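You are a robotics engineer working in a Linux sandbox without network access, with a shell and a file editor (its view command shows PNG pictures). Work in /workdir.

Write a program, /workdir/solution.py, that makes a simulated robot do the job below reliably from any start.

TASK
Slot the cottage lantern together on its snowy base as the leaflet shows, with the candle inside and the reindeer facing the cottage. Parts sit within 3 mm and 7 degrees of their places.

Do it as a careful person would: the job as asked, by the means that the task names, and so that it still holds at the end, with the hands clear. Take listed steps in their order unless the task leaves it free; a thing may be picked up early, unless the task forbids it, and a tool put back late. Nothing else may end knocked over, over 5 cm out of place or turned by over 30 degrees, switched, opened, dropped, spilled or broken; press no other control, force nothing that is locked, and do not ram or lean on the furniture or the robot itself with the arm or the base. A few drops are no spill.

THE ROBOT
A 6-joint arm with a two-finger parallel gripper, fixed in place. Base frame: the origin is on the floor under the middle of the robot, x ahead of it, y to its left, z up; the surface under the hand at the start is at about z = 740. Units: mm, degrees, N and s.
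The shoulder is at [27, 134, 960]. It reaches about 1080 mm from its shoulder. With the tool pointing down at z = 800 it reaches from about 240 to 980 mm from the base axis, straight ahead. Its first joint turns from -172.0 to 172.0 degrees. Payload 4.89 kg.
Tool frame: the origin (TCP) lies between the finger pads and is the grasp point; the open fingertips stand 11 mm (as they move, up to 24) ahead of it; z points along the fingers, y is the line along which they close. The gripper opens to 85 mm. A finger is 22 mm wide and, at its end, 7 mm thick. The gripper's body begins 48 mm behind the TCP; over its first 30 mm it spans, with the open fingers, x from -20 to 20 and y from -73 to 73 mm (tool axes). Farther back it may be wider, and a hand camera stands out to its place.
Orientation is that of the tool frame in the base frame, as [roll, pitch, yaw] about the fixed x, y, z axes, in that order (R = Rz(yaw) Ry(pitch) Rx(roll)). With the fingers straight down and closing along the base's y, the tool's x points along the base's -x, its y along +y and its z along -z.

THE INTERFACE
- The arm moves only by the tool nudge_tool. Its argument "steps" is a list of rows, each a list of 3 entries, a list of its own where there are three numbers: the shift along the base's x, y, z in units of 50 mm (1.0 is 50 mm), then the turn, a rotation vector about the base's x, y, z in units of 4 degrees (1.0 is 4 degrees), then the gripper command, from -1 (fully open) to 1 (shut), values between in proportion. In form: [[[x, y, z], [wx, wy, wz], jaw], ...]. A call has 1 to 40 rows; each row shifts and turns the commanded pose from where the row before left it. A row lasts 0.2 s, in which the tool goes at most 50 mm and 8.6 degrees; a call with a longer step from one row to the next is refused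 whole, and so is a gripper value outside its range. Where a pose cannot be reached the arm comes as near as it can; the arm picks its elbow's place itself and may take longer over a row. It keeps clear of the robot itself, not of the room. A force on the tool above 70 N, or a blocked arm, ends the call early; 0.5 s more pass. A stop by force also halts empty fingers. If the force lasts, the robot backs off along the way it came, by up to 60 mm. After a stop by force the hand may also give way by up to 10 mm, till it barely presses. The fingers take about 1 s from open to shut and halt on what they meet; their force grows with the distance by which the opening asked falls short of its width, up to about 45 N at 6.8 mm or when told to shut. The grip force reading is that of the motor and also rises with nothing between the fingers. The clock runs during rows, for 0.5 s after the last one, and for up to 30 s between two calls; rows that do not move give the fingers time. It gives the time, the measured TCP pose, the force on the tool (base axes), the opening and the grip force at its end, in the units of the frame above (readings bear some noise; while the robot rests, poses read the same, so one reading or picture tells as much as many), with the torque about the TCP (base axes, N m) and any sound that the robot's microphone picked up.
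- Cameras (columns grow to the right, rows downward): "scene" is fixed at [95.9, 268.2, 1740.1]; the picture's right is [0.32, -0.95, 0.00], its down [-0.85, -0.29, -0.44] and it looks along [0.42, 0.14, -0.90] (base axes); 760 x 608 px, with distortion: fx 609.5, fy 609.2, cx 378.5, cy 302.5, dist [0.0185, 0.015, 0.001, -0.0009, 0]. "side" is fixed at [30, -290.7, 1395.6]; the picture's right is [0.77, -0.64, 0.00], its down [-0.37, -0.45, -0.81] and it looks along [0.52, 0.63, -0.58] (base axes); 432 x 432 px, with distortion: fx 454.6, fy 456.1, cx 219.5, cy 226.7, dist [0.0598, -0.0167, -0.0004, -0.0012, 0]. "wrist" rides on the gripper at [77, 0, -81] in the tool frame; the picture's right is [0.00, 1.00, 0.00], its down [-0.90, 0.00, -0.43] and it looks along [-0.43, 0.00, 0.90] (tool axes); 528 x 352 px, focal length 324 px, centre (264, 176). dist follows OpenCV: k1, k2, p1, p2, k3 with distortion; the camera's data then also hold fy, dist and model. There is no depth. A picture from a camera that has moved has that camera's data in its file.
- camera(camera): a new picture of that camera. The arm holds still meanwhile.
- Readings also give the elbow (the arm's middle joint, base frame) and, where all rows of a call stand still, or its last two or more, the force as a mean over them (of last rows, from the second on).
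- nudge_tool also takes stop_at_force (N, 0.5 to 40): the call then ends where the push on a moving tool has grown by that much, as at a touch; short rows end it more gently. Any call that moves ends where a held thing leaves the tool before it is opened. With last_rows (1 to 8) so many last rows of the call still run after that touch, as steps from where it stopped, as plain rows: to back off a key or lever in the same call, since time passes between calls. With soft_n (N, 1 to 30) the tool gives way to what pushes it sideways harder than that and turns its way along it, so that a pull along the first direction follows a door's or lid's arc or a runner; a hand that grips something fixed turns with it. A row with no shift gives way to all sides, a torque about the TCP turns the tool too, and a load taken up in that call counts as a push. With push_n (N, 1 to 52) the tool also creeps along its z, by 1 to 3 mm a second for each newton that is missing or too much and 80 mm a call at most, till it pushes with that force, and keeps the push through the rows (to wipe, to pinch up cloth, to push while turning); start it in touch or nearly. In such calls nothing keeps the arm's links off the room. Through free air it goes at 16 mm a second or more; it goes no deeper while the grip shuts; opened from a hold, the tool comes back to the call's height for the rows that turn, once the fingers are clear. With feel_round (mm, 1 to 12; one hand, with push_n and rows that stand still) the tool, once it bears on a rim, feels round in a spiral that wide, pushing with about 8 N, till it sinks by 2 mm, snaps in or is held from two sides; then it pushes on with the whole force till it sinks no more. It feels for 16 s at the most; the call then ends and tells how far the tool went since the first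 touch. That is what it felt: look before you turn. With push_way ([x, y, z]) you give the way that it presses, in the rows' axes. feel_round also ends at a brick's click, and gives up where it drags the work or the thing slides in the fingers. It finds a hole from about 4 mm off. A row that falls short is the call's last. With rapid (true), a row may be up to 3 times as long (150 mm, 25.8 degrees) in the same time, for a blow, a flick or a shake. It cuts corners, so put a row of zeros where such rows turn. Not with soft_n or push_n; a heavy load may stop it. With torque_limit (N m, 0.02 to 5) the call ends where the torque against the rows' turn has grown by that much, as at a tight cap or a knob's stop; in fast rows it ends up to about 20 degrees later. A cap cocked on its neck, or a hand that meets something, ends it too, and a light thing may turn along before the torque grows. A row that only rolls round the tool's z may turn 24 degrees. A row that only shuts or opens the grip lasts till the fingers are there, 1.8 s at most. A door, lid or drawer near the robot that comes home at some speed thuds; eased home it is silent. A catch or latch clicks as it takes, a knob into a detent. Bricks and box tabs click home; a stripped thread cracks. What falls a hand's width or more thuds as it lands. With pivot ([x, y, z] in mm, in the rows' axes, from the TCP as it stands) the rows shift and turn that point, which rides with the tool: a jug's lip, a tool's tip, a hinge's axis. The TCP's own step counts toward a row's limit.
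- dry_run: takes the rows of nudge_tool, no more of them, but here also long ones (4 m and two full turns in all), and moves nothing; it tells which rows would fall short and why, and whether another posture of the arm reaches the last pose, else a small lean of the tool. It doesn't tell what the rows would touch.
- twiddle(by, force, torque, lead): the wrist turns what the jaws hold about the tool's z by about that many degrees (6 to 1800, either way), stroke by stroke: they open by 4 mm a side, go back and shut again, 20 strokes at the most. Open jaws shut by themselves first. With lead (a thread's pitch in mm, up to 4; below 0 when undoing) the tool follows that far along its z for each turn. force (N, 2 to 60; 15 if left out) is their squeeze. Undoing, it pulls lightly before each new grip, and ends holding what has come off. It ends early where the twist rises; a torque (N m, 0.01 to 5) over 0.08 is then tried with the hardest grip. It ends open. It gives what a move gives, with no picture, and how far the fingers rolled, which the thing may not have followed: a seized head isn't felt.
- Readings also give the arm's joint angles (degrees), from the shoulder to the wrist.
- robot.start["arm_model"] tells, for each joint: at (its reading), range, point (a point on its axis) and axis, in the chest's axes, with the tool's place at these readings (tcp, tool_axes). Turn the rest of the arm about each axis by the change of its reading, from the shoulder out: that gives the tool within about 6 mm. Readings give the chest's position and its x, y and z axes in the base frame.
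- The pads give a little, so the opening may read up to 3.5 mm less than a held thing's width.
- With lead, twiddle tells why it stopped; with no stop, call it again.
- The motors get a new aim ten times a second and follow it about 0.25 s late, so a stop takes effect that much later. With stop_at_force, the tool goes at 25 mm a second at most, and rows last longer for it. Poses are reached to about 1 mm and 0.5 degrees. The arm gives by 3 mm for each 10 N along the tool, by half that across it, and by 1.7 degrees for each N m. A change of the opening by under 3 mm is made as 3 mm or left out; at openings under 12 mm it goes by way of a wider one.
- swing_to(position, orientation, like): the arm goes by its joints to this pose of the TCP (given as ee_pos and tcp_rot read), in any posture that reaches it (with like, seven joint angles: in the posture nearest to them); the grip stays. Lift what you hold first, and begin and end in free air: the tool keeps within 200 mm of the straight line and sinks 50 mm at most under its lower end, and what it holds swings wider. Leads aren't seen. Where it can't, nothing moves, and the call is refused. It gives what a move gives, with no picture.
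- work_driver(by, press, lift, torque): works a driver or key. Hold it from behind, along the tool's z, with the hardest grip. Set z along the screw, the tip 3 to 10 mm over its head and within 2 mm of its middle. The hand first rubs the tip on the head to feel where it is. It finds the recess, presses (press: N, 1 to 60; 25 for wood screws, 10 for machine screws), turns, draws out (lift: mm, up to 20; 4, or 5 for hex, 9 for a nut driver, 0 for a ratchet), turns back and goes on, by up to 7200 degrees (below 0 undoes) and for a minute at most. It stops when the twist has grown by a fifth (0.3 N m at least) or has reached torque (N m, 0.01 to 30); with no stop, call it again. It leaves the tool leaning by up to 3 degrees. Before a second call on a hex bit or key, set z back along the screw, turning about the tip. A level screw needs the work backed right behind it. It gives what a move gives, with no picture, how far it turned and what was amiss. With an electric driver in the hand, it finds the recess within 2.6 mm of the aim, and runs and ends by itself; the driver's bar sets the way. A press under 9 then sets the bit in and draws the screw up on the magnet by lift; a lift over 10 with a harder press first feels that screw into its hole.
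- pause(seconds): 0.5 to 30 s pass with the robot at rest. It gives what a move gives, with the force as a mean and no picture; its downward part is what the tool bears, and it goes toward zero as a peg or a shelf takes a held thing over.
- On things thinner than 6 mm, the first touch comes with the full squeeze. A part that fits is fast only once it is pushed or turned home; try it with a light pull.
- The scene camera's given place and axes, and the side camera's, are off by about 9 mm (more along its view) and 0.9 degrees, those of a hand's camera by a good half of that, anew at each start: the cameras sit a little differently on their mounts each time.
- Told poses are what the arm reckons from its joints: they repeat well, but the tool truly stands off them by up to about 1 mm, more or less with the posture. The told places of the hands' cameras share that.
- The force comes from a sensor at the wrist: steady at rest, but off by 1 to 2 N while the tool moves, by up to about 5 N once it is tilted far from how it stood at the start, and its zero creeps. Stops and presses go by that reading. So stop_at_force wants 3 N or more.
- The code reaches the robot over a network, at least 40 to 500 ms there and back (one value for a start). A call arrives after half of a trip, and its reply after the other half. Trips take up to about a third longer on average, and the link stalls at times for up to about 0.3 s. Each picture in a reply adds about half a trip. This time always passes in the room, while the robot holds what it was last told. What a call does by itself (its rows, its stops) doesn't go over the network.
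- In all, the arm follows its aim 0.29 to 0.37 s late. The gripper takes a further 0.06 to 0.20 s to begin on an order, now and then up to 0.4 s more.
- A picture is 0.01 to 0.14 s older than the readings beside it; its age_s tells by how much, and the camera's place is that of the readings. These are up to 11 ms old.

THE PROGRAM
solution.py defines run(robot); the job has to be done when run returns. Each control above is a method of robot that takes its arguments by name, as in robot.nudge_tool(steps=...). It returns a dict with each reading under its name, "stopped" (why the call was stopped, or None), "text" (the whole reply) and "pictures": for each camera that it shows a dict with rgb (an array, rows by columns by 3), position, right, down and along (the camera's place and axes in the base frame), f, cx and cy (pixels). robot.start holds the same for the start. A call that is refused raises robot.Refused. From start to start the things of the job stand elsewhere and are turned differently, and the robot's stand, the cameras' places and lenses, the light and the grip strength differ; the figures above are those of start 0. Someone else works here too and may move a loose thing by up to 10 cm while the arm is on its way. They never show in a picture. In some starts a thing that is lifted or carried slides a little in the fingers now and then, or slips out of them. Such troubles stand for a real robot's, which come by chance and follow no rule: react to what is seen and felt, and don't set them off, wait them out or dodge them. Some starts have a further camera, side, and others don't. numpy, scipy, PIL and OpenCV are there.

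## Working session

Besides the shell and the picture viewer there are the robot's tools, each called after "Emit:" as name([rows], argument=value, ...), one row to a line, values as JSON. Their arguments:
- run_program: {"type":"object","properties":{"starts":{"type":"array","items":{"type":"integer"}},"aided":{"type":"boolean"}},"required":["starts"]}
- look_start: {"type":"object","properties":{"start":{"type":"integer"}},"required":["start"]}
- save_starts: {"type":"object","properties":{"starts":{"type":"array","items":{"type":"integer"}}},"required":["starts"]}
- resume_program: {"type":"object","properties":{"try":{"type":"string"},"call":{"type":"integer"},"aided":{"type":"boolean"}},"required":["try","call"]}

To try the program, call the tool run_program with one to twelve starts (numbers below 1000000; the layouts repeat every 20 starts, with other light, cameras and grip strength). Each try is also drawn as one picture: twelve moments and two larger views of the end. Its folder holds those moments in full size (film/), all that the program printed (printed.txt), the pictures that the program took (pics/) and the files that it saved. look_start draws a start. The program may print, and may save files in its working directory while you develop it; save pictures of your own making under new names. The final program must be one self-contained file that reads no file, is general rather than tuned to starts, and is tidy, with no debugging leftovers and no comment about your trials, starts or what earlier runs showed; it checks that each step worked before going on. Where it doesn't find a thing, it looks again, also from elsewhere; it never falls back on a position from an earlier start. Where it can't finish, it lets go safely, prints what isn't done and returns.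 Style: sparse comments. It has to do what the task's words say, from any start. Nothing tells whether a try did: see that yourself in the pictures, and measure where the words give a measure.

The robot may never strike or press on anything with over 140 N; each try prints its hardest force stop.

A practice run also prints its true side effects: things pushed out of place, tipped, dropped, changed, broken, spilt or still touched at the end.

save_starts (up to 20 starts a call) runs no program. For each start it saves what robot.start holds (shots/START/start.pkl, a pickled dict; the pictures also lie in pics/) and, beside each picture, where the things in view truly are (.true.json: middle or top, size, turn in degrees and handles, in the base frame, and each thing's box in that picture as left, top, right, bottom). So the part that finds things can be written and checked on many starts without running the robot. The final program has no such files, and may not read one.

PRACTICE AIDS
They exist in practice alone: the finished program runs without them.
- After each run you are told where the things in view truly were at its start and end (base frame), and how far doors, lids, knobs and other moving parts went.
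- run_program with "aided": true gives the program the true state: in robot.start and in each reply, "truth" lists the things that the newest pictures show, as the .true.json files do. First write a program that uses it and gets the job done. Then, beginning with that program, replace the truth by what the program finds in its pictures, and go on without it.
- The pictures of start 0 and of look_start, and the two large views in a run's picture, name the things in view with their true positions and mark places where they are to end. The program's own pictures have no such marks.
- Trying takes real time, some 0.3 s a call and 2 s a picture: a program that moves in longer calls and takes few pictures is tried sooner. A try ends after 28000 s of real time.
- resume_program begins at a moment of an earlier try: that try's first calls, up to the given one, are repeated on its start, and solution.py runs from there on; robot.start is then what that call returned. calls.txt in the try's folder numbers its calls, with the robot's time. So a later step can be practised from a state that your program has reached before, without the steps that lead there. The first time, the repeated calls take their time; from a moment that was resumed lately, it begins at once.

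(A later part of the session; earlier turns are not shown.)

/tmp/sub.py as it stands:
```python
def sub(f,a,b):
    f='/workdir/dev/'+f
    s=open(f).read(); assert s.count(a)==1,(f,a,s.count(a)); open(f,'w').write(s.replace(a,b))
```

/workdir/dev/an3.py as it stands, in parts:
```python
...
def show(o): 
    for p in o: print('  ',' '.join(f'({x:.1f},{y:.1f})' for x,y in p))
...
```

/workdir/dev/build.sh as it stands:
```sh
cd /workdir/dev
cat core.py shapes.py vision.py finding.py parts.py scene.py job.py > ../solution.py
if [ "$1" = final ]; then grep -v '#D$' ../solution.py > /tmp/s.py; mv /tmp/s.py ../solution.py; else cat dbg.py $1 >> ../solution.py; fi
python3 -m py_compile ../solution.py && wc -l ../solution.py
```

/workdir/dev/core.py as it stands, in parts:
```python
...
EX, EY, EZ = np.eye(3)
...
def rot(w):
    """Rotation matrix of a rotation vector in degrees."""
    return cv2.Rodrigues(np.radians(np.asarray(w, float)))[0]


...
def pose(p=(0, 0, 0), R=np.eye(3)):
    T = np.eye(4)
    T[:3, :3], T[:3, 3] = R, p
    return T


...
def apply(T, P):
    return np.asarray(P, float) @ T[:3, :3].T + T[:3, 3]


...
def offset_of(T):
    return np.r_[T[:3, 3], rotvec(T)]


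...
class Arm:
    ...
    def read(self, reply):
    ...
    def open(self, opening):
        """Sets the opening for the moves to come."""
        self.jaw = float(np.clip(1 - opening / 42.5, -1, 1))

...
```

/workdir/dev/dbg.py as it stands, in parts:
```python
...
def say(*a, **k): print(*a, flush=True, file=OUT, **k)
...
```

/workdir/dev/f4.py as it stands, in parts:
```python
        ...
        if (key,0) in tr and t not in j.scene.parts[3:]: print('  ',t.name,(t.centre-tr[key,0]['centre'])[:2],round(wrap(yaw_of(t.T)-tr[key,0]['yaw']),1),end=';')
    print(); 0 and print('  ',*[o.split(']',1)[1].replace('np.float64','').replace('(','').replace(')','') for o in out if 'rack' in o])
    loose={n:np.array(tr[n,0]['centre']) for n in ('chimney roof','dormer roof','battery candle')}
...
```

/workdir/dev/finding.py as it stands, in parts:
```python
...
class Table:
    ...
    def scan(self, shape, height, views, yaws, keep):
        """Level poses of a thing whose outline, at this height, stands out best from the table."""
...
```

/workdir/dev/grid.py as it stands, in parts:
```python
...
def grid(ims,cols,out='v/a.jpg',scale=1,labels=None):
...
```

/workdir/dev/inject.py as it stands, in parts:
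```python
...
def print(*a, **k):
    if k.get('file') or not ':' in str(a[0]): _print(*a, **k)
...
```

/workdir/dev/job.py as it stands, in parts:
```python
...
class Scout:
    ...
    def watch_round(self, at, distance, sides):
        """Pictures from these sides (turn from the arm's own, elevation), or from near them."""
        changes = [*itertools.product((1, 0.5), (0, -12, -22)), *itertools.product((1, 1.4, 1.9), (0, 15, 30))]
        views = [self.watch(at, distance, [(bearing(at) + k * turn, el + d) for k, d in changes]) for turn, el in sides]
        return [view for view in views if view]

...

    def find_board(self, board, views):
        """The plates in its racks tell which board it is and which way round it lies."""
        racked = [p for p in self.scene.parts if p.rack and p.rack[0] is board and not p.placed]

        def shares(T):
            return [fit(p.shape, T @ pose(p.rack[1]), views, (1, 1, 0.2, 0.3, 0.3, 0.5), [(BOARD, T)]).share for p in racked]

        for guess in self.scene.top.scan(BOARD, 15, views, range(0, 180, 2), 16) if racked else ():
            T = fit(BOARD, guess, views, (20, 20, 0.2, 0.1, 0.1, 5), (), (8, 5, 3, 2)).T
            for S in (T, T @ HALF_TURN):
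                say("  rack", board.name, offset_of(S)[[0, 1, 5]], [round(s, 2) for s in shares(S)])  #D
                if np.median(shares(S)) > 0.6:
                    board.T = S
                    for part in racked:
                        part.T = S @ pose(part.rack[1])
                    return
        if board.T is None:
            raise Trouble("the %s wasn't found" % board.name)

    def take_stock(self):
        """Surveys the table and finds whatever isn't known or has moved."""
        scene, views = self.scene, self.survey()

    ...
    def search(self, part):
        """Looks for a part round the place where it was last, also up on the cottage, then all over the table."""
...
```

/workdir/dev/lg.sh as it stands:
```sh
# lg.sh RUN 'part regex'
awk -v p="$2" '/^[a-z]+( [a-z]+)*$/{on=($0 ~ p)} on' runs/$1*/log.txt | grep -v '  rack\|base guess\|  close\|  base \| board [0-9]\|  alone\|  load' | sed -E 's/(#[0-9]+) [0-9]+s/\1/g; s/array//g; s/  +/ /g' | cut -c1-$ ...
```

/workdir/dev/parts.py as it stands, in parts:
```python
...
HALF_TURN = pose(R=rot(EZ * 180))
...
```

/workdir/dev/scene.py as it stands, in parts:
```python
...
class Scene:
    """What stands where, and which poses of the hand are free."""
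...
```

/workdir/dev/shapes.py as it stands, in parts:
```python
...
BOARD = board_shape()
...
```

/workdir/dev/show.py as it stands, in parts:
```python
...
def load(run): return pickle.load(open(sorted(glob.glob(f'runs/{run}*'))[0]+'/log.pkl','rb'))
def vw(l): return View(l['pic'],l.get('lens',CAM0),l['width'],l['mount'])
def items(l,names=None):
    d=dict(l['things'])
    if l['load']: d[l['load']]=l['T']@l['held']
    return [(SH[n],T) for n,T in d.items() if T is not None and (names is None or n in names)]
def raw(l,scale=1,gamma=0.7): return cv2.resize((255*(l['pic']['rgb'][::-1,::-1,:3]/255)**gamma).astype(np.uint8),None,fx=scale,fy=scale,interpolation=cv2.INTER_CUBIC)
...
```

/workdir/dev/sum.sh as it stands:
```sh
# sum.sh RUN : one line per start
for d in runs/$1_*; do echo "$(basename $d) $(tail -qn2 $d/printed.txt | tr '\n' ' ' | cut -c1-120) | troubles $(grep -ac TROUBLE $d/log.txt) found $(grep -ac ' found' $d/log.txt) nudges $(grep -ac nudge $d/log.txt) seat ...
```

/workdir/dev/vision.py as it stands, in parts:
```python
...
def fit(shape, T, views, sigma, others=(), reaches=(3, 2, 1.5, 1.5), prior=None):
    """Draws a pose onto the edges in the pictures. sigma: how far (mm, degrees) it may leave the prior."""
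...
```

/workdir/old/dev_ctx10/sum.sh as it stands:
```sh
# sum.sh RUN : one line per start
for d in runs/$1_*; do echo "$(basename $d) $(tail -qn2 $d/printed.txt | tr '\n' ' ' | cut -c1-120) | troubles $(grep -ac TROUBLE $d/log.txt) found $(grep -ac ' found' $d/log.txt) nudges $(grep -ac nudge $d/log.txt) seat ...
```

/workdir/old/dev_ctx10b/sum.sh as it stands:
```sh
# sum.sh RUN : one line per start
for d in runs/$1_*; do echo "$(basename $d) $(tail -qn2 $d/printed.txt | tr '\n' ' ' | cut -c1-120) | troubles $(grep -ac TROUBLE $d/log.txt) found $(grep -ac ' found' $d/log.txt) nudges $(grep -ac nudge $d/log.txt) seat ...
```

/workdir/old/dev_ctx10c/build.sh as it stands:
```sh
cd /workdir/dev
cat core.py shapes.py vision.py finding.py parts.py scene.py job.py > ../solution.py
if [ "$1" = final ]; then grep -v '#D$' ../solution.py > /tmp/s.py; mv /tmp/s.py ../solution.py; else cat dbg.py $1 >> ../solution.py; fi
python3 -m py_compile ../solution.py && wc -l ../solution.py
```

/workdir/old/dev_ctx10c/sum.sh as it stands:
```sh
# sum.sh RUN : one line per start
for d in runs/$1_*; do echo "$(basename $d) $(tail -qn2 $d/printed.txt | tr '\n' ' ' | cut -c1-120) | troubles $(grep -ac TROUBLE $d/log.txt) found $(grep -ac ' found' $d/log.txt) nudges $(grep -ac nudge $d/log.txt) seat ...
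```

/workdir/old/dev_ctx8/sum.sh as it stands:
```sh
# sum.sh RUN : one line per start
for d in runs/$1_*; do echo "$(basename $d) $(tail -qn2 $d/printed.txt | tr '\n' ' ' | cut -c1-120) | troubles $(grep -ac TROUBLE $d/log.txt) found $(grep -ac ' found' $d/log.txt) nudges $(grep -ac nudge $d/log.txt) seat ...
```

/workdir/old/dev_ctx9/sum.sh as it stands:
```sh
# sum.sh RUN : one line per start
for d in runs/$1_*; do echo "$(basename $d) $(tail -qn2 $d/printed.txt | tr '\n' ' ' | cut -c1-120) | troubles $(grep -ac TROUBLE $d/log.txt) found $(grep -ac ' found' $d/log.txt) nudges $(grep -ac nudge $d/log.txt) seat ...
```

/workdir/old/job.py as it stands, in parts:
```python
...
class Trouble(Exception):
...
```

Emit:
run_program(starts=[131], aided=true)

```text
start 131: the program ran to its end; ended at 217 s after 98 calls; force stops 0; side effects: none; picture: runs/054_start131/film.png
truly, at the start (base frame, mm): snowy base middle [517.0, 320.0, 748.0], turned -22.0 degrees; battery candle middle [343.0, 16.0, 766.0], turned 3.0 degrees; door gable middle [585.0, 576.0, 796.0], turned -80.0 degrees; window gable middle [562.0, 704.0, 796.0], turned -80.0 degrees; side wall middle [511.0, 694.0, 772.0], turned -80.0 degrees; side wall middle [534.0, 566.0, 772.0], turned -80.0 degrees; dormer roof middle [390.0, 652.0, 766.0], turned -77.0 degrees; chimney roof middle [453.0, 550.0, 772.0], turned -80.0 degrees; tabbed fir half middle [589.0, 102.0, 787.0], turned -88.0 degrees; pointed fir half middle [592.0, 14.0, 789.0], turned -88.0 degrees; reindeer middle [595.0, -71.0, 783.0], turned -88.0 degrees; picket fence middle [520.0, 61.0, 764.0], turned -88.0 degrees; picket fence middle [524.0, -38.0, 764.0], turned -88.0 degrees; garden board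 middle [522.0, 11.0, 747.0], turned -88.0 degrees; cottage lantern leaflet middle [764.0, 359.0, 873.0], turned -91.0 degrees
truly, at the end (base frame, mm): snowy base middle [517.0, 320.0, 748.0], turned -22.0 degrees; battery candle middle [343.0, 16.0, 766.0], turned 3.0 degrees; door gable middle [585.0, 576.0, 796.0], turned -80.0 degrees; window gable middle [562.0, 704.0, 796.0], turned -80.0 degrees; side wall middle [511.0, 694.0, 772.0], turned -80.0 degrees; side wall middle [534.0, 566.0, 772.0], turned -80.0 degrees; dormer roof middle [390.0, 652.0, 766.0], turned -77.0 degrees; chimney roof middle [453.0, 550.0, 772.0], turned -80.0 degrees; tabbed fir half middle [589.0, 102.0, 787.0], turned -88.0 degrees; pointed fir half middle [592.0, 14.0, 789.0], turned -88.0 degrees; reindeer middle [595.0, -71.0, 783.0], turned -88.0 degrees; picket fence middle [520.0, 61.0, 764.0], turned -88.0 degrees; picket fence middle [524.0, -38.0, 764.0], turned -88.0 degrees; cottage lantern leaflet middle [764.0, 359.0, 873.0], turned -91.0 degrees; garden board middle [522.0, 11.0, 747.0], turned -88.0 degrees; wall board middle [493.0, 625.0, 747.0], turned -80.0 degrees
MISSING garden board
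MISSING candle
MISSING dormer roof
MISSING chimney roof
MISSING tabbed fir half
MISSING pointed fir half
MISSING reindeer
MISSING left fence
MISSING right fence
placed 0 clock 195
```

```bash
cd /workdir; sed -E 's/(#[0-9]+) [0-9]+s/\1/g; s/array//g; s/np.float64//g; s/  +/ /g' runs/054_start131/log.txt | cut -c1-130 | head -60
```

```text
#0 #1 #2 #3 #4 #5 #6 base guess [515. 315.4 762.6 0. -0. -21.9] 9.1
#7 close 0.99 400
#8 #9 #10 #11 #12 cal [ 99. 100. 100. 100. 100.]
cal [ 99. 100. 100. 100. 100.]
mount [ 2. 0.7 6.9 0.2 -0.1 0.7] base [516.1 319. 756.1 0. 0. -22.5]
 rack wall board [521.3 11.2 92.2] [(0.36), (0.33), (0.29), (0.37)]
 rack wall board [521.3 11.2 -87.8] [(0.26), (0.26), (0.33), (0.27)]
 rack wall board [493.8 623.4 99.9] [(0.23), (0.25), (0.36), (0.2)]
 rack wall board [493.8 623.4 -80.1] [(0.81), (0.81), (0.75), (0.72)]
 rack garden board [521.3 11.2 92.2] [(0.26), (0.34), (0.36), (0.65), (0.65)]
 rack garden board [521.3 11.2 -87.8] [(0.59), (0.44), (0.51), (0.64), (0.59)]
 rack garden board [493.8 623.4 99.9] [(0.2), (0.26), (0.21), (0.32), (0.26)]
 rack garden board [493.8 623.4 -80.1] [(0.34), (0.29), (0.22), (0.23), (0.29)]
 rack garden board [778. 282.6 88.7] [(0.22), (0.24), (0.2), (0.36), (0.31)]
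 rack garden board [778. 282.6 -91.3] [(0.19), (0.32), (0.16), (0.35), (0.33)]
 rack garden board [518.2 13. 98.9] [(0.26), (0.35), (0.31), (0.51), (0.26)]
 rack garden board [518.2 13. -81.1] [(0.21), (0.31), (0.35), (0.27), (0.5)]
 rack garden board [521.3 13.4 84.7] [(0.4), (0.37), (0.31), (0.45), (0.43)]
 rack garden board [521.3 13.4 -95.3] [(0.27), (0.31), (0.3), (0.44), (0.45)]
 rack garden board [802.3 257.2 -1.2] [(0.15), (0.31), (0.14), (0.41), (0.23)]
 rack garden board [802.3 257.2 178.8] [(0.19), (0.29), (0.23), (0.24), (0.32)]
 rack garden board [802.3 256.8 178.7] [(0.21), (0.33), (0.22), (0.25), (0.38)]
 rack garden board [802.3 256.8 -1.3] [(0.17), (0.31), (0.16), (0.38), (0.22)]
 rack garden board [779. 321.4 89.1] [(0.42), (0.12), (0.33), (0.32), (0.29)]
 rack garden board [779. 321.4 -90.9] [(0.21), (0.14), (0.27), (0.27), (0.32)]
 rack garden board [803.5 301.6 -0.7] [(0.3), (0.34), (0.06), (0.36), (0.18)]
 rack garden board [803.5 301.6 179.3] [(0.13), (0.16), (0.3), (0.2), (0.37)]
 rack garden board [479.4 625.3 108.6] [(0.21), (0.24), (0.26), (0.24), (0.34)]
 rack garden board [479.4 625.3 -71.4] [(0.33), (0.29), (0.24), (0.34), (0.25)]
 rack garden board [803.5 301.6 179. ] [(0.13), (0.18), (0.32), (0.2), (0.37)]
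 rack garden board [803.5 301.6 -1. ] [(0.29), (0.35), (0.09), (0.37), (0.19)]
 rack garden board [804.2 294.6 134.9] [(0.23), (0.36), (0.11), (0.18), (0.28)]
 rack garden board [804.2 294.6 -45.1] [(0.2), (0.06), (0.36), (0.25), (0.16)]
 rack garden board [806.7 282.8 13.5] [(0.09), (0.32), (0.09), (0.34), (0.12)]
 rack garden board [ 806.7 282.8 -166.5] [(0.1), (0.24), (0.27), (0.13), (0.33)]
 rack garden board [787. 305.4 103. ] [(0.34), (0.36), (0.33), (0.3), (0.31)]
 rack garden board [787. 305.4 -77. ] [(0.25), (0.23), (0.21), (0.33), (0.28)]
 rack garden board [797.1 268.9 46.3] [(0.25), (0.33), (0.15), (0.36), (0.19)]
 rack garden board [ 797.1 268.9 -133.7] [(0.35), (0.25), (0.22), (0.23), (0.36)]
 rack garden board [502.1 620.9 94.2] [(0.21), (0.18), (0.31), (0.28), (0.31)]
 rack garden board [502.1 620.9 -85.8] [(0.35), (0.31), (0.21), (0.32), (0.28)]
TROUBLE the garden board wasn't found
#13 #14 #15 #16 #17 #18 #19 base guess [515.9 318.2 756.2 0.1 -0. -22.5] 9.6
#20 close 0.99 400
 rack garden board [521.3 10.9 92.1] [(0.32), (0.36), (0.36), (0.52), (0.71)]
 rack garden board [521.3 10.9 -87.9] [(0.49), (0.5), (0.55), (0.7), (0.57)]
 rack garden board [493.1 623. 99.8] [(0.21), (0.25), (0.27), (0.31), (0.24)]
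 rack garden board [493.1 623. -80.2] [(0.35), (0.25), (0.19), (0.24), (0.29)]
 rack garden board [777.5 278. 88.5] [(0.14), (0.27), (0.22), (0.25), (0.37)]
 rack garden board [777.5 278. -91.5] [(0.2), (0.31), (0.24), (0.31), (0.25)]
 rack garden board [800.7 251.6 177.3] [(0.16), (0.12), (0.22), (0.22), (0.39)]
 rack garden board [800.7 251.6 -2.7] [(0.14), (0.28), (0.19), (0.35), (0.24)]
 rack garden board [485.3 624. 105. ] [(0.2), (0.22), (0.27), (0.25), (0.25)]
 rack garden board [485.3 624. -75. ] [(0.36), (0.27), (0.18), (0.23), (0.22)]
 rack garden board [801.9 252.7 -1.2] [(0.11), (0.29), (0.19), (0.33), (0.21)]
 rack garden board [801.9 252.7 178.8] [(0.14), (0.18), (0.23), (0.23), (0.34)]
 rack garden board [499.6 625.4 104.6] [(0.17), (0.2), (0.19), (0.18), (0.21)]
 rack garden board [499.6 625.4 -75.4] [(0.44), (0.34), (0.39), (0.21), (0.2)]
 rack garden board [781.6 434.1 88.5] [(0.18), (0.16), (0.3), (0.26), (0.27)]
 rack garden board [781.6 434.1 -91.5] [(0.29), (0.27), (0.28), (0.33), (0.28)]
```

```bash
cd /workdir; cat > /tmp/a2.py <<'E'
exec(open('/workdir/dev/show.py').read())
L=load('054_start131')
I=(0,1,5,6)
T=pose((521.3,11.2,755),rot(EZ*-87.8)); sc=Scene(None)
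its=[(BOARD,T)]+[(p.shape,T@pose(p.rack[1])) for p in sc.parts[7:]]
l=L[13]
def v(i):
    x=dict(L[i]); x['mount']=l['mount']; return vw(x)
print(l['table'])
grid([raw(L[i],1.5) for i in I],2,labels=[str(i) for i in I])
E
python3 /tmp/a2.py; python3 - <<'E'
import glob,re,numpy as np
right=[];twin=[];wrong=[]
for f in sorted(glob.glob('/workdir/runs/0[2-5]*/log.txt')):
    rows=[]
    for line in open(f):
        m=re.search(r'rack (\w+) board \[(.*?)\] \[(.*)\]',line)
        if m:
            s=[float(x) for x in re.findall(r'\d\.\d+',m[3].replace('float64',''))]
            rows.append((m[1],np.array([float(x) for x in m[2].split()]),s))
    run=f.split('/')[3]
    for b in ('wall','garden'):
        R=[r for r in rows if r[0]==b]
        ok=[r for r in R if np.median(r[2])>0.6]
        if not ok: continue
        p=ok[0][1]
        for r in R:
            if len(r[2])<4: continue
            d=np.linalg.norm(r[1][:2]-p[:2]); a=abs((r[1][2]-p[2]+180)%360-180)
            (right if d<4 and a<2 else twin if d<4 and a>178 else wrong).append((round(np.mean(r[2]),2),b,run,r[2]))
print(len(right),len(twin),len(wrong))
for n,x in (('right',sorted(right)[:8]),('twin',sorted(twin)[-5:]),('wrong',sorted(wrong)[-5:])):
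    print(n); [print('  ',*y) for y in x]
E
```

```text
740.1410596468035
165 165 166
right
   0.68 garden 021_start17 [0.66, 0.6, 0.77, 0.64, 0.75]
   0.7 garden 021_start6 [0.64, 0.64, 0.76, 0.69, 0.75]
   0.7 garden 025_start70 [0.59, 0.64, 0.68, 0.84, 0.76]
   0.74 garden 029_start87 [0.63, 0.78, 0.7, 0.84, 0.74]
   0.75 garden 028_start6 [0.75, 0.7, 0.75, 0.76, 0.8]
   0.75 garden 030_start96 [0.73, 0.64, 0.77, 0.8, 0.82]
   0.75 garden 051_start102 [0.7, 0.69, 0.73, 0.83, 0.8]
   0.76 garden 020_start53 [0.76, 0.65, 0.79, 0.79, 0.82]
twin
   0.59 garden 043_start74 [0.36, 0.37, 0.39, 0.92, 0.9]
   0.6 garden 030_start98 [0.36, 0.42, 0.38, 0.93, 0.92]
   0.6 garden 043_start78 [0.36, 0.41, 0.37, 0.94, 0.93]
   0.61 garden 025_start74 [0.36, 0.38, 0.45, 0.93, 0.91]
   0.61 garden 029_start84 [0.45, 0.34, 0.41, 0.93, 0.91]
wrong
   0.35 wall 030_start98 [0.32, 0.36, 0.36, 0.36]
   0.36 wall 025_start72 [0.36, 0.37, 0.3, 0.41]
   0.36 wall 027_start80 [0.39, 0.3, 0.31, 0.44]
   0.37 wall 043_start74 [0.38, 0.39, 0.36, 0.34]
   0.41 wall 029_start84 [0.41, 0.4, 0.39, 0.44]
```

View /workdir/v/a.jpg

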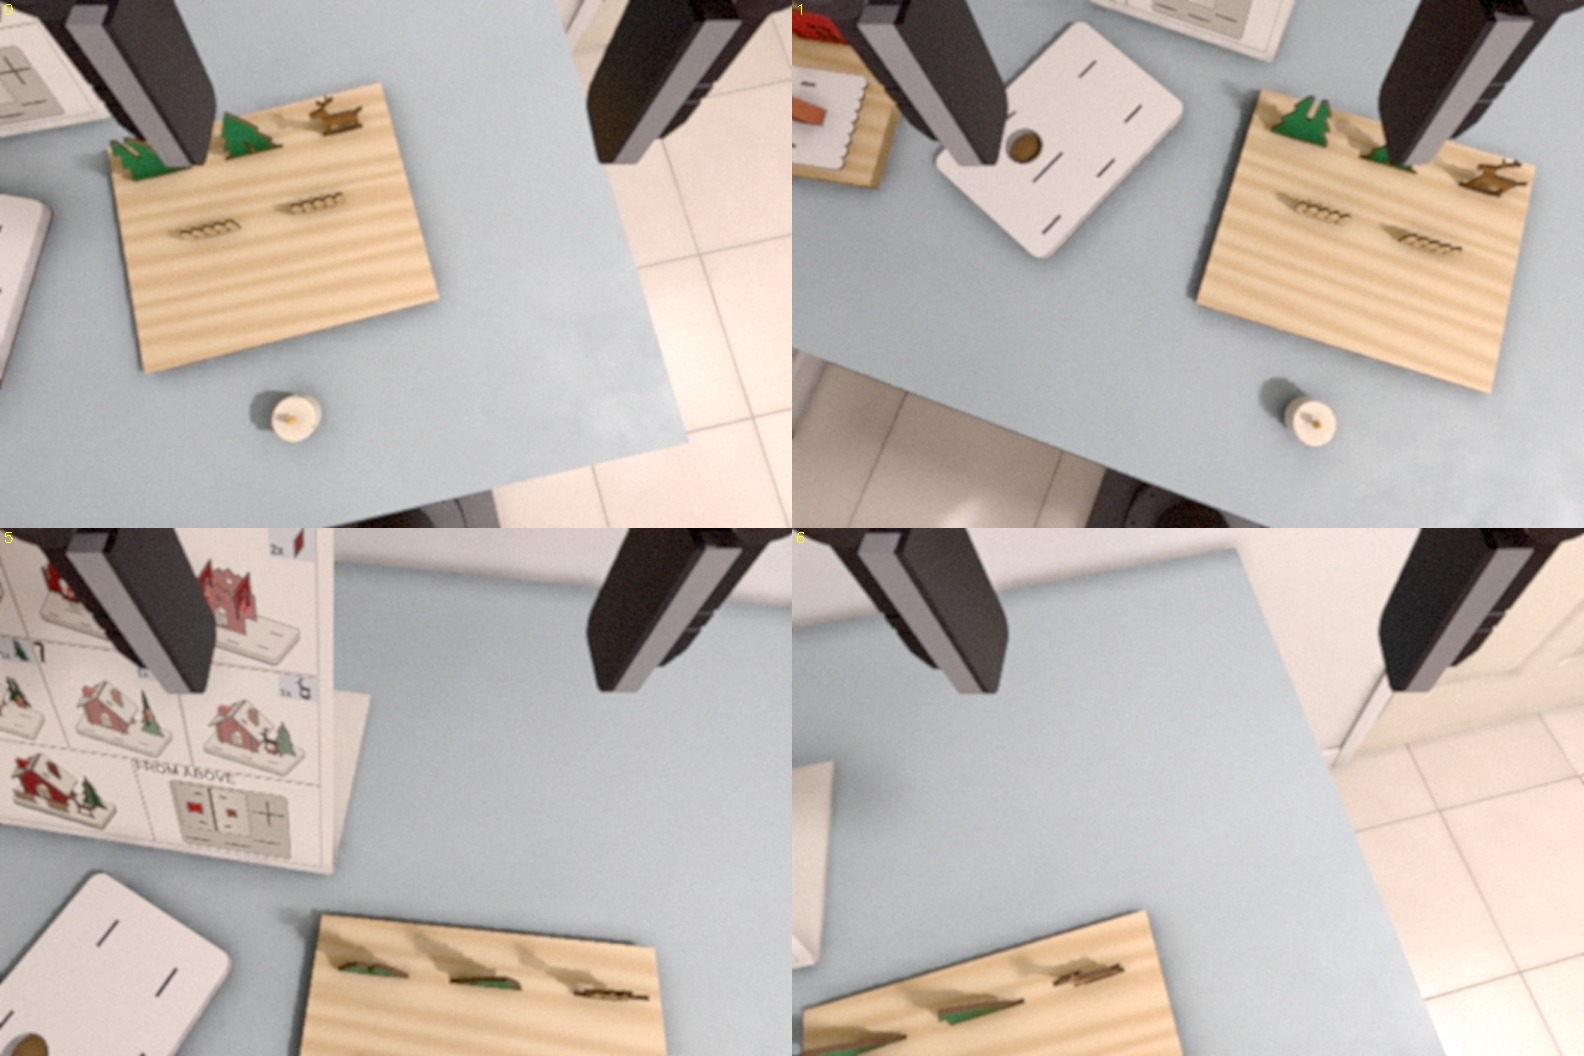

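```bash
cd /workdir; python3 - <<'E'
exec(open('/tmp/sub.py').read())
s=open('/workdir/dev/job.py').read()
a=s.index("    def find_board(self, board, views):"); b=s.index("        if board.T is None:\n            raise Trouble(\"the %s wasn't found\"")
new='''    def find_board(self, board, views):
        """The plates in its racks tell which board it is and which way round it lies; in doubt, from close by."""
        racked = [p for p in self.scene.parts if p.rack and p.rack[0] is board and not p.placed]

        def share(T, pictures):
            plates = [fit(p.shape, T @ pose(p.rack[1]), pictures, (1, 1, 0.2, 0.3, 0.3, 0.5), [(BOARD, T)]) for p in racked]
            say("  rack", board.name, offset_of(T)[[0, 1, 5]], [round(float(m.share), 2) for m in plates])  #D
            return np.median([match.share for match in plates])

        for guess in self.scene.top.scan(BOARD, 15, views, range(0, 180, 2), 16) if racked else ():
            T = fit(BOARD, guess, views, (20, 20, 0.2, 0.1, 0.1, 5), (), (8, 5, 3, 2)).T
            score, T = max(((share(S, views), S) for S in (T, T @ HALF_TURN)), key=lambda o: o[0])
            if 0.42 < score <= 0.6:
                close = self.watch_round(apply(T, (0, 40, 20)), 270, [(0, 50)])
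                T = fit(BOARD, T, close, (3, 3, 0.2, 0.1, 0.1, 1)).T
                score = share(T, close)
            if score > 0.6:
                board.T = T
                for part in racked:
                    part.T = T @ pose(part.rack[1])
                return
'''
open('/workdir/dev/job.py','w').write(s[:a]+new+s[b:])
E
bash dev/build.sh
```

```text
1808 ../solution.py
```

Emit:
save_starts(starts=[131,201,202,203,204,205,206,207,208,209,210,211,212,213,214,215,216,217,218,219])

```text
shots/131: start.pkl, pics/000_scene.true.json, pics/000_wrist.true.json, pics/000_side.true.json
shots/201: start.pkl, pics/000_scene.true.json, pics/000_wrist.true.json, pics/000_side.true.json
shots/202: start.pkl, pics/000_scene.true.json, pics/000_wrist.true.json, pics/000_side.true.json
shots/203: start.pkl, pics/000_scene.true.json, pics/000_wrist.true.json, pics/000_side.true.json
shots/204: start.pkl, pics/000_scene.true.json, pics/000_wrist.true.json, pics/000_side.true.json
shots/205: start.pkl, pics/000_scene.true.json, pics/000_wrist.true.json, pics/000_side.true.json
shots/206: start.pkl, pics/000_scene.true.json, pics/000_wrist.true.json, pics/000_side.true.json
shots/207: start.pkl, pics/000_scene.true.json, pics/000_wrist.true.json, pics/000_side.true.json
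shots/208: start.pkl, pics/000_scene.true.json, pics/000_wrist.true.json, pics/000_side.true.json
shots/209: start.pkl, pics/000_scene.true.json, pics/000_wrist.true.json, pics/000_side.true.json
shots/210: start.pkl, pics/000_scene.true.json, pics/000_wrist.true.json, pics/000_side.true.json
shots/211: start.pkl, pics/000_scene.true.json, pics/000_wrist.true.json, pics/000_side.true.json
shots/212: start.pkl, pics/000_scene.true.json, pics/000_wrist.true.json, pics/000_side.true.json
shots/213: start.pkl, pics/000_scene.true.json, pics/000_wrist.true.json, pics/000_side.true.json
shots/214: start.pkl, pics/000_scene.true.json, pics/000_wrist.true.json, pics/000_side.true.json
shots/215: start.pkl, pics/000_scene.true.json, pics/000_wrist.true.json, pics/000_side.true.json
shots/216: start.pkl, pics/000_scene.true.json, pics/000_wrist.true.json, pics/000_side.true.json
shots/217: start.pkl, pics/000_scene.true.json, pics/000_wrist.true.json, pics/000_side.true.json
shots/218: start.pkl, pics/000_scene.true.json, pics/000_wrist.true.json, pics/000_side.true.json
shots/219: start.pkl, pics/000_scene.true.json, pics/000_wrist.true.json, pics/000_side.true.json
```

Emit:
save_starts(starts=[220,221,222,223,224,225,226,227,228,229,230,231,232,233,234,235,236,237,238,239])

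```text
shots/220: start.pkl, pics/000_scene.true.json, pics/000_wrist.true.json, pics/000_side.true.json
shots/221: start.pkl, pics/000_scene.true.json, pics/000_wrist.true.json, pics/000_side.true.json
shots/222: start.pkl, pics/000_scene.true.json, pics/000_wrist.true.json, pics/000_side.true.json
shots/223: start.pkl, pics/000_scene.true.json, pics/000_wrist.true.json, pics/000_side.true.json
shots/224: start.pkl, pics/000_scene.true.json, pics/000_wrist.true.json, pics/000_side.true.json
shots/225: start.pkl, pics/000_scene.true.json, pics/000_wrist.true.json, pics/000_side.true.json
shots/226: start.pkl, pics/000_scene.true.json, pics/000_wrist.true.json, pics/000_side.true.json
shots/227: start.pkl, pics/000_scene.true.json, pics/000_wrist.true.json, pics/000_side.true.json
shots/228: start.pkl, pics/000_scene.true.json, pics/000_wrist.true.json, pics/000_side.true.json
shots/229: start.pkl, pics/000_scene.true.json, pics/000_wrist.true.json, pics/000_side.true.json
shots/230: start.pkl, pics/000_scene.true.json, pics/000_wrist.true.json, pics/000_side.true.json
shots/231: start.pkl, pics/000_scene.true.json, pics/000_wrist.true.json, pics/000_side.true.json
shots/232: start.pkl, pics/000_scene.true.json, pics/000_wrist.true.json, pics/000_side.true.json
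shots/233: start.pkl, pics/000_scene.true.json, pics/000_wrist.true.json, pics/000_side.true.json
shots/234: start.pkl, pics/000_scene.true.json, pics/000_wrist.true.json, pics/000_side.true.json
shots/235: start.pkl, pics/000_scene.true.json, pics/000_wrist.true.json, pics/000_side.true.json
shots/236: start.pkl, pics/000_scene.true.json, pics/000_wrist.true.json, pics/000_side.true.json
shots/237: start.pkl, pics/000_scene.true.json, pics/000_wrist.true.json, pics/000_side.true.json
shots/238: start.pkl, pics/000_scene.true.json, pics/000_wrist.true.json, pics/000_side.true.json
shots/239: start.pkl, pics/000_scene.true.json, pics/000_wrist.true.json, pics/000_side.true.json
```

Emit:
save_starts(starts=[240,241,242,243,244,245,246,247,248,249,250,251,252,253,254,255,256,257,258,259])

```text
shots/240: start.pkl, pics/000_scene.true.json, pics/000_wrist.true.json, pics/000_side.true.json
shots/241: start.pkl, pics/000_scene.true.json, pics/000_wrist.true.json, pics/000_side.true.json
shots/242: start.pkl, pics/000_scene.true.json, pics/000_wrist.true.json, pics/000_side.true.json
shots/243: start.pkl, pics/000_scene.true.json, pics/000_wrist.true.json, pics/000_side.true.json
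shots/244: start.pkl, pics/000_scene.true.json, pics/000_wrist.true.json, pics/000_side.true.json
shots/245: start.pkl, pics/000_scene.true.json, pics/000_wrist.true.json, pics/000_side.true.json
shots/246: start.pkl, pics/000_scene.true.json, pics/000_wrist.true.json, pics/000_side.true.json
shots/247: start.pkl, pics/000_scene.true.json, pics/000_wrist.true.json, pics/000_side.true.json
shots/248: start.pkl, pics/000_scene.true.json, pics/000_wrist.true.json, pics/000_side.true.json
shots/249: start.pkl, pics/000_scene.true.json, pics/000_wrist.true.json, pics/000_side.true.json
shots/250: start.pkl, pics/000_scene.true.json, pics/000_wrist.true.json, pics/000_side.true.json
shots/251: start.pkl, pics/000_scene.true.json, pics/000_wrist.true.json, pics/000_side.true.json
shots/252: start.pkl, pics/000_scene.true.json, pics/000_wrist.true.json, pics/000_side.true.json
shots/253: start.pkl, pics/000_scene.true.json, pics/000_wrist.true.json, pics/000_side.true.json
shots/254: start.pkl, pics/000_scene.true.json, pics/000_wrist.true.json, pics/000_side.true.json
shots/255: start.pkl, pics/000_scene.true.json, pics/000_wrist.true.json, pics/000_side.true.json
shots/256: start.pkl, pics/000_scene.true.json, pics/000_wrist.true.json, pics/000_side.true.json
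shots/257: start.pkl, pics/000_scene.true.json, pics/000_wrist.true.json, pics/000_side.true.json
shots/258: start.pkl, pics/000_scene.true.json, pics/000_wrist.true.json, pics/000_side.true.json
shots/259: start.pkl, pics/000_scene.true.json, pics/000_wrist.true.json, pics/000_side.true.json
```

```bash
cd /workdir; cat > /tmp/a5.py <<'E'
import glob,cv2,numpy as np,re
def stats(f):
    g=cv2.imread(f).astype(np.float32).mean(2)
    def grad(s):
        b=cv2.GaussianBlur(g,(0,0),s); return np.hypot(cv2.Sobel(b,5,1,0),cv2.Sobel(b,5,0,1))
    a,b=grad(0.3),grad(2.5)
    m=(b>np.percentile(b,97))&(a>=cv2.dilate(a,np.ones((3,3)))*0.9)
    flat=b<np.percentile(b,30)
    return np.median(a[m]/b[m]), (g-cv2.GaussianBlur(g,(0,0),2))[flat].std(), g.mean()
new=[(stats(f'shots/{s}/pics/000_wrist.png'),s) for s in [131]+list(range(201,260))]
old={int(re.search(r'start(\d+)',f)[1]):stats(f) for f in glob.glob('runs/0[2-5]*/pics/000_wrist.png') if not re.match(r'runs/0(46|47|49|50|52)',f)}
old=[(v,k) for k,v in old.items()]
for name,L in (('new',new),('old',old)):
    print(name,len(L),'median',np.median([x[0] for x in L],0).round(2))
    print(' soft ',[(s,round(float(v[0]),2)) for v,s in sorted(L)[:9]])
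    print(' noisy',[(s,round(float(v[1]),1)) for v,s in sorted(L,key=lambda o:-o[0][1])[:6]])
E
python3 /tmp/a5.py
```

```text
new 60 median [  3.39   1.75 136.8 ]
 soft  [(131, 2.33), (244, 2.37), (259, 2.49), (221, 2.54), (207, 2.54), (219, 2.57), (243, 2.58), (248, 2.6), (209, 2.65)]
 noisy [(203, 3.1), (212, 3.0), (213, 2.8), (211, 2.7), (231, 2.7), (218, 2.5)]
old 78 median [  3.21   1.61 139.39]
 soft  [(131, 2.33), (96, 2.44), (81, 2.47), (53, 2.5), (88, 2.52), (7, 2.53), (6, 2.57), (79, 2.62), (112, 2.63)]
 noisy [(116, 3.0), (103, 2.7), (104, 2.6), (74, 2.5), (91, 2.5), (97, 2.5)]
```

```bash
cd /workdir; ls; ls dev old; cat dev/build.sh; wc -l solution.py
```

```text
__pycache__
dev
old
pics
runs
shots
solution.py
start0
v
dev:
an1.py
an2.py
an3.py
an4.py
an5.py
bt.py
build.sh
c1.py
c2.py
chain.py
core.py
cover.py
dbg.py
direct.py
e1.py
e2.py
e3.py
e4.py
e5.py
e6.py
env.py
f0.py
f1.py
f2.py
f3.py
f4.py
finding.py
grid.py
inject.py
job.py
knock.py
lg.sh
lib0.py
meas.py
mount0.pkl
parts.py
r1.py
r2.py
resume.py
roofs0.pkl
s1.py
scene.py
seats.sh
shapes.py
show.py
slides.py
sum.sh
t1.py
t2.py
t3.py
t4.py
t5.py
t6.py
t7.py
t8.py
t9.py
truthful.py
vision.py
x1.py
x2.py
x3.py
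x4.py
x5.py

old:
core.py
dev_015
dev_ctx10
dev_ctx10b
dev_ctx10c
dev_ctx7
dev_ctx8
dev_ctx9
finding.py
job.py
parts.py
scene.py
shapes.py
solution_final1.py
solution_final2.py
solution_final3.py
vision.py
cd /workdir/dev
cat core.py shapes.py vision.py finding.py parts.py scene.py job.py > ../solution.py
if [ "$1" = final ]; then grep -v '#D$' ../solution.py > /tmp/s.py; mv /tmp/s.py ../solution.py; else cat dbg.py $1 >> ../solution.py; fi
python3 -m py_compile ../solution.py && wc -l ../solution.py
1808 solution.py
```

```bash
cd /workdir; diff old/dev_ctx10c/job.py dev/job.py; grep -n "def find_board" -A50 dev/job.py
```

```text
142c142
<         """The plates in its racks tell which board it is and which way round it lies."""
---
>         """The plates in its racks tell which board it is and which way round it lies; in doubt, from close by."""
145,146c145,148
<         def shares(T):
<             return [fit(p.shape, T @ pose(p.rack[1]), views, (1, 1, 0.2, 0.3, 0.3, 0.5), [(BOARD, T)]).share for p in racked]
---
>         def share(T, pictures):
>             plates = [fit(p.shape, T @ pose(p.rack[1]), pictures, (1, 1, 0.2, 0.3, 0.3, 0.5), [(BOARD, T)]) for p in racked]
>             say("  rack", board.name, offset_of(T)[[0, 1, 5]], [round(float(m.share), 2) for m in plates])  #D
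>             return np.median([match.share for match in plates])
150,156c152,161
<             for S in (T, T @ HALF_TURN):
<                 say("  rack", board.name, offset_of(S)[[0, 1, 5]], [round(s, 2) for s in shares(S)])  #D
<                 if np.median(shares(S)) > 0.6:
<                     board.T = S
<                     for part in racked:
<                         part.T = S @ pose(part.rack[1])
<                     return
---
>             score, T = max(((share(S, views), S) for S in (T, T @ HALF_TURN)), key=lambda o: o[0])
>             if 0.42 < score <= 0.6:
>                 close = self.watch_round(apply(T, (0, 40, 20)), 270, [(0, 50)])
>                 T = fit(BOARD, T, close, (3, 3, 0.2, 0.1, 0.1, 1)).T
>                 score = share(T, close)
>             if score > 0.6:
>                 board.T = T
>                 for part in racked:
>                     part.T = T @ pose(part.rack[1])
>                 return
141:    def find_board(self, board, views):
142-        """The plates in its racks tell which board it is and which way round it lies; in doubt, from close by."""
143-        racked = [p for p in self.scene.parts if p.rack and p.rack[0] is board and not p.placed]
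144-
145-        def share(T, pictures):
146-            plates = [fit(p.shape, T @ pose(p.rack[1]), pictures, (1, 1, 0.2, 0.3, 0.3, 0.5), [(BOARD, T)]) for p in racked]
147-            say("  rack", board.name, offset_of(T)[[0, 1, 5]], [round(float(m.share), 2) for m in plates])  #D
148-            return np.median([match.share for match in plates])
149-
150-        for guess in self.scene.top.scan(BOARD, 15, views, range(0, 180, 2), 16) if racked else ():
151-            T = fit(BOARD, guess, views, (20, 20, 0.2, 0.1, 0.1, 5), (), (8, 5, 3, 2)).T
152-            score, T = max(((share(S, views), S) for S in (T, T @ HALF_TURN)), key=lambda o: o[0])
153-            if 0.42 < score <= 0.6:
154-                close = self.watch_round(apply(T, (0, 40, 20)), 270, [(0, 50)])
155-                T = fit(BOARD, T, close, (3, 3, 0.2, 0.1, 0.1, 1)).T
156-                score = share(T, close)
157-            if score > 0.6:
158-                board.T = T
159-                for part in racked:
160-                    part.T = T @ pose(part.rack[1])
161-                return
162-        if board.T is None:
163-            raise Trouble("the %s wasn't found" % board.name)
164-
165-    def take_stock(self):
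166-        """Surveys the table and finds whatever isn't known or has moved."""
167-        scene, views = self.scene, self.survey()
168-
169-        def gone(thing):
170-            return thing.T is None or fit(thing.shape, thing.T, views, [1] * 6, scene.around(thing.centre, thing)).share < 0.5
171-
172-        self.scene.top = Table(views, scene.table)
173-        if gone(scene.leaflet):
174-            poses = self.scene.top.scan(LEAFLET, 0, views, range(-180, 0, 2), 8)
175-            matches = [fit(LEAFLET, T, views, (20, 20, 5, 0.1, 0.1, 5), (), (8, 5, 4)) for T in poses]
176-            scene.leaflet.T = max(matches, key=lambda m: m.worth).T
177-        self.find_base(views)
178-        if not self.calibrated:
179-            self.calibrate()
180-        for board in filter(gone, scene.boards):
181-            self.find_board(board, views)
182-        for part in scene.parts:
183-            if not part.rack and not part.placed and gone(part):
184-                part.T = None
185-        for spot in self.scene.top.spots(views, [scene.boards, [scene.base]], scene.known()):
186-            missing = [p for p in scene.parts if p.T is None]
187-            if missing and all(p.T is None or np.linalg.norm(p.centre - spot) > 30 for p in scene.parts):
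188-                self.identify(missing, spot, self.watch_spot(spot, 270))
189-
190-    def identify(self, parts, spot, views):
191-        """Notes which of the parts, if any, rests at the spot."""
```

```bash
cd /workdir; bash dev/build.sh
```

```text
1808 ../solution.py
```

Emit:
run_program(starts=[131,244,259])

```text
start 131: the program ran to its end; ended at 1377 s after 549 calls; force stops 0; side effects: none; picture: runs/058_start131/film.png
truly, at the start (base frame, mm): snowy base middle [517.0, 320.0, 748.0], turned -22.0 degrees; battery candle middle [343.0, 16.0, 766.0], turned 3.0 degrees; door gable middle [585.0, 576.0, 796.0], turned -80.0 degrees; window gable middle [562.0, 704.0, 796.0], turned -80.0 degrees; side wall middle [511.0, 694.0, 772.0], turned -80.0 degrees; side wall middle [534.0, 566.0, 772.0], turned -80.0 degrees; dormer roof middle [390.0, 652.0, 766.0], turned -77.0 degrees; chimney roof middle [453.0, 550.0, 772.0], turned -80.0 degrees; tabbed fir half middle [589.0, 102.0, 787.0], turned -88.0 degrees; pointed fir half middle [592.0, 14.0, 789.0], turned -88.0 degrees; reindeer middle [595.0, -71.0, 783.0], turned -88.0 degrees; picket fence middle [520.0, 61.0, 764.0], turned -88.0 degrees; picket fence middle [524.0, -38.0, 764.0], turned -88.0 degrees; garden board middle [522.0, 11.0, 747.0], turned -88.0 degrees; cottage lantern leaflet middle [764.0, 359.0, 873.0], turned -91.0 degrees
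truly, at the end (base frame, mm): snowy base middle [517.0, 320.0, 748.0], turned -22.0 degrees; battery candle middle [495.0, 348.0, 770.0], turned -4.0 degrees; door gable middle [482.0, 319.0, 797.0], turned -22.0 degrees; window gable middle [506.0, 378.0, 797.0], turned -22.0 degrees; side wall middle [530.0, 334.0, 785.0], turned 68.0 degrees; side wall middle [459.0, 363.0, 786.0], turned 68.0 degrees; dormer roof middle [458.0, 363.0, 832.0], turned -22.0 degrees; chimney roof middle [534.0, 333.0, 837.0], turned -22.0 degrees; tabbed fir half middle [590.0, 321.0, 788.0], turned -22.0 degrees; pointed fir half middle [589.0, 321.0, 802.0], turned 67.0 degrees; reindeer middle [558.0, 262.0, 784.0], turned -23.0 degrees; picket fence middle [431.0, 294.0, 765.0], turned 158.0 degrees; picket fence middle [500.0, 266.0, 765.0], turned 158.0 degrees; cottage lantern leaflet middle [764.0, 359.0, 873.0], turned -91.0 degrees; garden board middle [522.0, 12.0, 747.0], turned -88.0 degrees; wall board middle [493.0, 625.0, 747.0], turned -80.0 degrees
placed 12 clock 1374

start 244: the program ran to its end; ended at 929 s after 420 calls; force stops 0; side effects: none; picture: runs/058_start244/film.png
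truly, at the start (base frame, mm): snowy base middle [434.0, 373.0, 748.0], turned -30.0 degrees; battery candle middle [363.0, 55.0, 766.0], turned 172.0 degrees; door gable middle [574.0, 642.0, 796.0], turned -82.0 degrees; window gable middle [555.0, 770.0, 796.0], turned -82.0 degrees; side wall middle [504.0, 763.0, 772.0], turned -82.0 degrees; side wall middle [522.0, 634.0, 772.0], turned -82.0 degrees; dormer roof middle [396.0, 731.0, 766.0], turned -91.0 degrees; chimney roof middle [394.0, 591.0, 772.0], turned -150.0 degrees; tabbed fir half middle [595.0, 181.0, 787.0], turned -91.0 degrees; pointed fir half middle [594.0, 93.0, 789.0], turned -91.0 degrees; reindeer middle [592.0, 8.0, 783.0], turned -91.0 degrees; picket fence middle [525.0, 145.0, 764.0], turned -91.0 degrees; picket fence middle [523.0, 45.0, 764.0], turned -91.0 degrees; wall board middle [483.0, 695.0, 747.0], turned -82.0 degrees
truly, at the end (base frame, mm): snowy base middle [435.0, 373.0, 748.0], turned -30.0 degrees; door gable middle [400.0, 377.0, 797.0], turned -30.0 degrees; window gable middle [432.0, 433.0, 797.0], turned -30.0 degrees; side wall middle [448.0, 386.0, 785.0], turned 60.0 degrees; side wall middle [383.0, 424.0, 785.0], turned 60.0 degrees; dormer roof middle [382.0, 424.0, 832.0], turned -30.0 degrees; chimney roof middle [452.0, 383.0, 837.0], turned -30.0 degrees; tabbed fir half middle [506.0, 364.0, 788.0], turned -30.0 degrees; pointed fir half middle [506.0, 364.0, 802.0], turned 60.0 degrees; reindeer middle [466.0, 311.0, 784.0], turned -30.0 degrees; picket fence middle [346.0, 360.0, 765.0], turned 150.0 degrees; picket fence middle [410.0, 323.0, 765.0], turned -30.0 degrees; garden board middle [523.0, 95.0, 747.0], turned -91.0 degrees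; cottage lantern leaflet middle [765.0, 341.0, 873.0], turned -91.0 degrees; wall board middle [483.0, 695.0, 747.0], turned -82.0 degrees
placed 12 clock 926

start 259: the program ran to its end; ended at 1490 s after 601 calls; force stops 0; side effects: none; picture: runs/058_start259/film.png
truly, at the start (base frame, mm): snowy base middle [567.0, 298.0, 748.0], turned -2.0 degrees; battery candle middle [407.0, -39.0, 766.0], turned -146.0 degrees; door gable middle [627.0, 505.0, 796.0], turned -87.0 degrees; window gable middle [620.0, 635.0, 796.0], turned -87.0 degrees; side wall middle [568.0, 632.0, 772.0], turned -87.0 degrees; side wall middle [575.0, 503.0, 772.0], turned -87.0 degrees; dormer roof middle [499.0, 622.0, 766.0], turned 170.0 degrees; chimney roof middle [395.0, 494.0, 766.0], turned 93.0 degrees; tabbed fir half middle [651.0, 72.0, 787.0], turned -95.0 degrees; pointed fir half middle [643.0, -15.0, 789.0], turned -95.0 degrees; reindeer middle [635.0, -100.0, 783.0], turned -95.0 degrees; picket fence middle [577.0, 41.0, 764.0], turned -95.0 degrees; picket fence middle [569.0, -59.0, 764.0], turned -95.0 degrees; garden board middle [573.0, -9.0, 747.0], turned -95.0 degrees; cottage lantern leaflet middle [877.0, 221.0, 873.0], turned -87.0 degrees
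truly, at the end (base frame, mm): snowy base middle [567.0, 298.0, 748.0], turned -2.0 degrees; battery candle middle [536.0, 317.0, 770.0], turned 5.0 degrees; door gable middle [534.0, 285.0, 797.0], turned -2.0 degrees; window gable middle [537.0, 349.0, 797.0], turned -2.0 degrees; side wall middle [573.0, 316.0, 785.0], turned 87.0 degrees; side wall middle [498.0, 319.0, 785.0], turned -92.0 degrees; dormer roof middle [497.0, 319.0, 832.0], turned -3.0 degrees; chimney roof middle [578.0, 316.0, 837.0], turned -3.0 degrees; tabbed fir half middle [635.0, 323.0, 788.0], turned -2.0 degrees; pointed fir half middle [635.0, 323.0, 802.0], turned 88.0 degrees; reindeer middle [624.0, 257.0, 784.0], turned -2.0 degrees; picket fence middle [494.0, 245.0, 765.0], turned 178.0 degrees; picket fence middle [568.0, 242.0, 765.0], turned 178.0 degrees; cottage lantern leaflet middle [877.0, 221.0, 873.0], turned -87.0 degrees; garden board middle [570.0, -9.0, 747.0], turned -96.0 degrees; wall board middle [541.0, 566.0, 747.0], turned -87.0 degrees
left wall: it slipped out of the fingers
reindeer: it slipped out of the fingers
placed 12 clock 1487
```

```bash
cd /workdir; for s in 131 244 259; do echo == $s; grep -n "  rack" runs/058_start$s/printed.txt | head -12; done; bash dev/sum.sh 058 2>&1 | head -80
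```

```text
== 131
== 244
== 259
058_start131 placed 12 clock 1374  | troubles 0 found 3 nudges 0 seats 24
058_start244 placed 12 clock 926  | troubles 0 found 3 nudges 0 seats 14
058_start259 reindeer: it slipped out of the fingers placed 12 clock 1487  | troubles 2 found 5 nudges 0 seats 20
```

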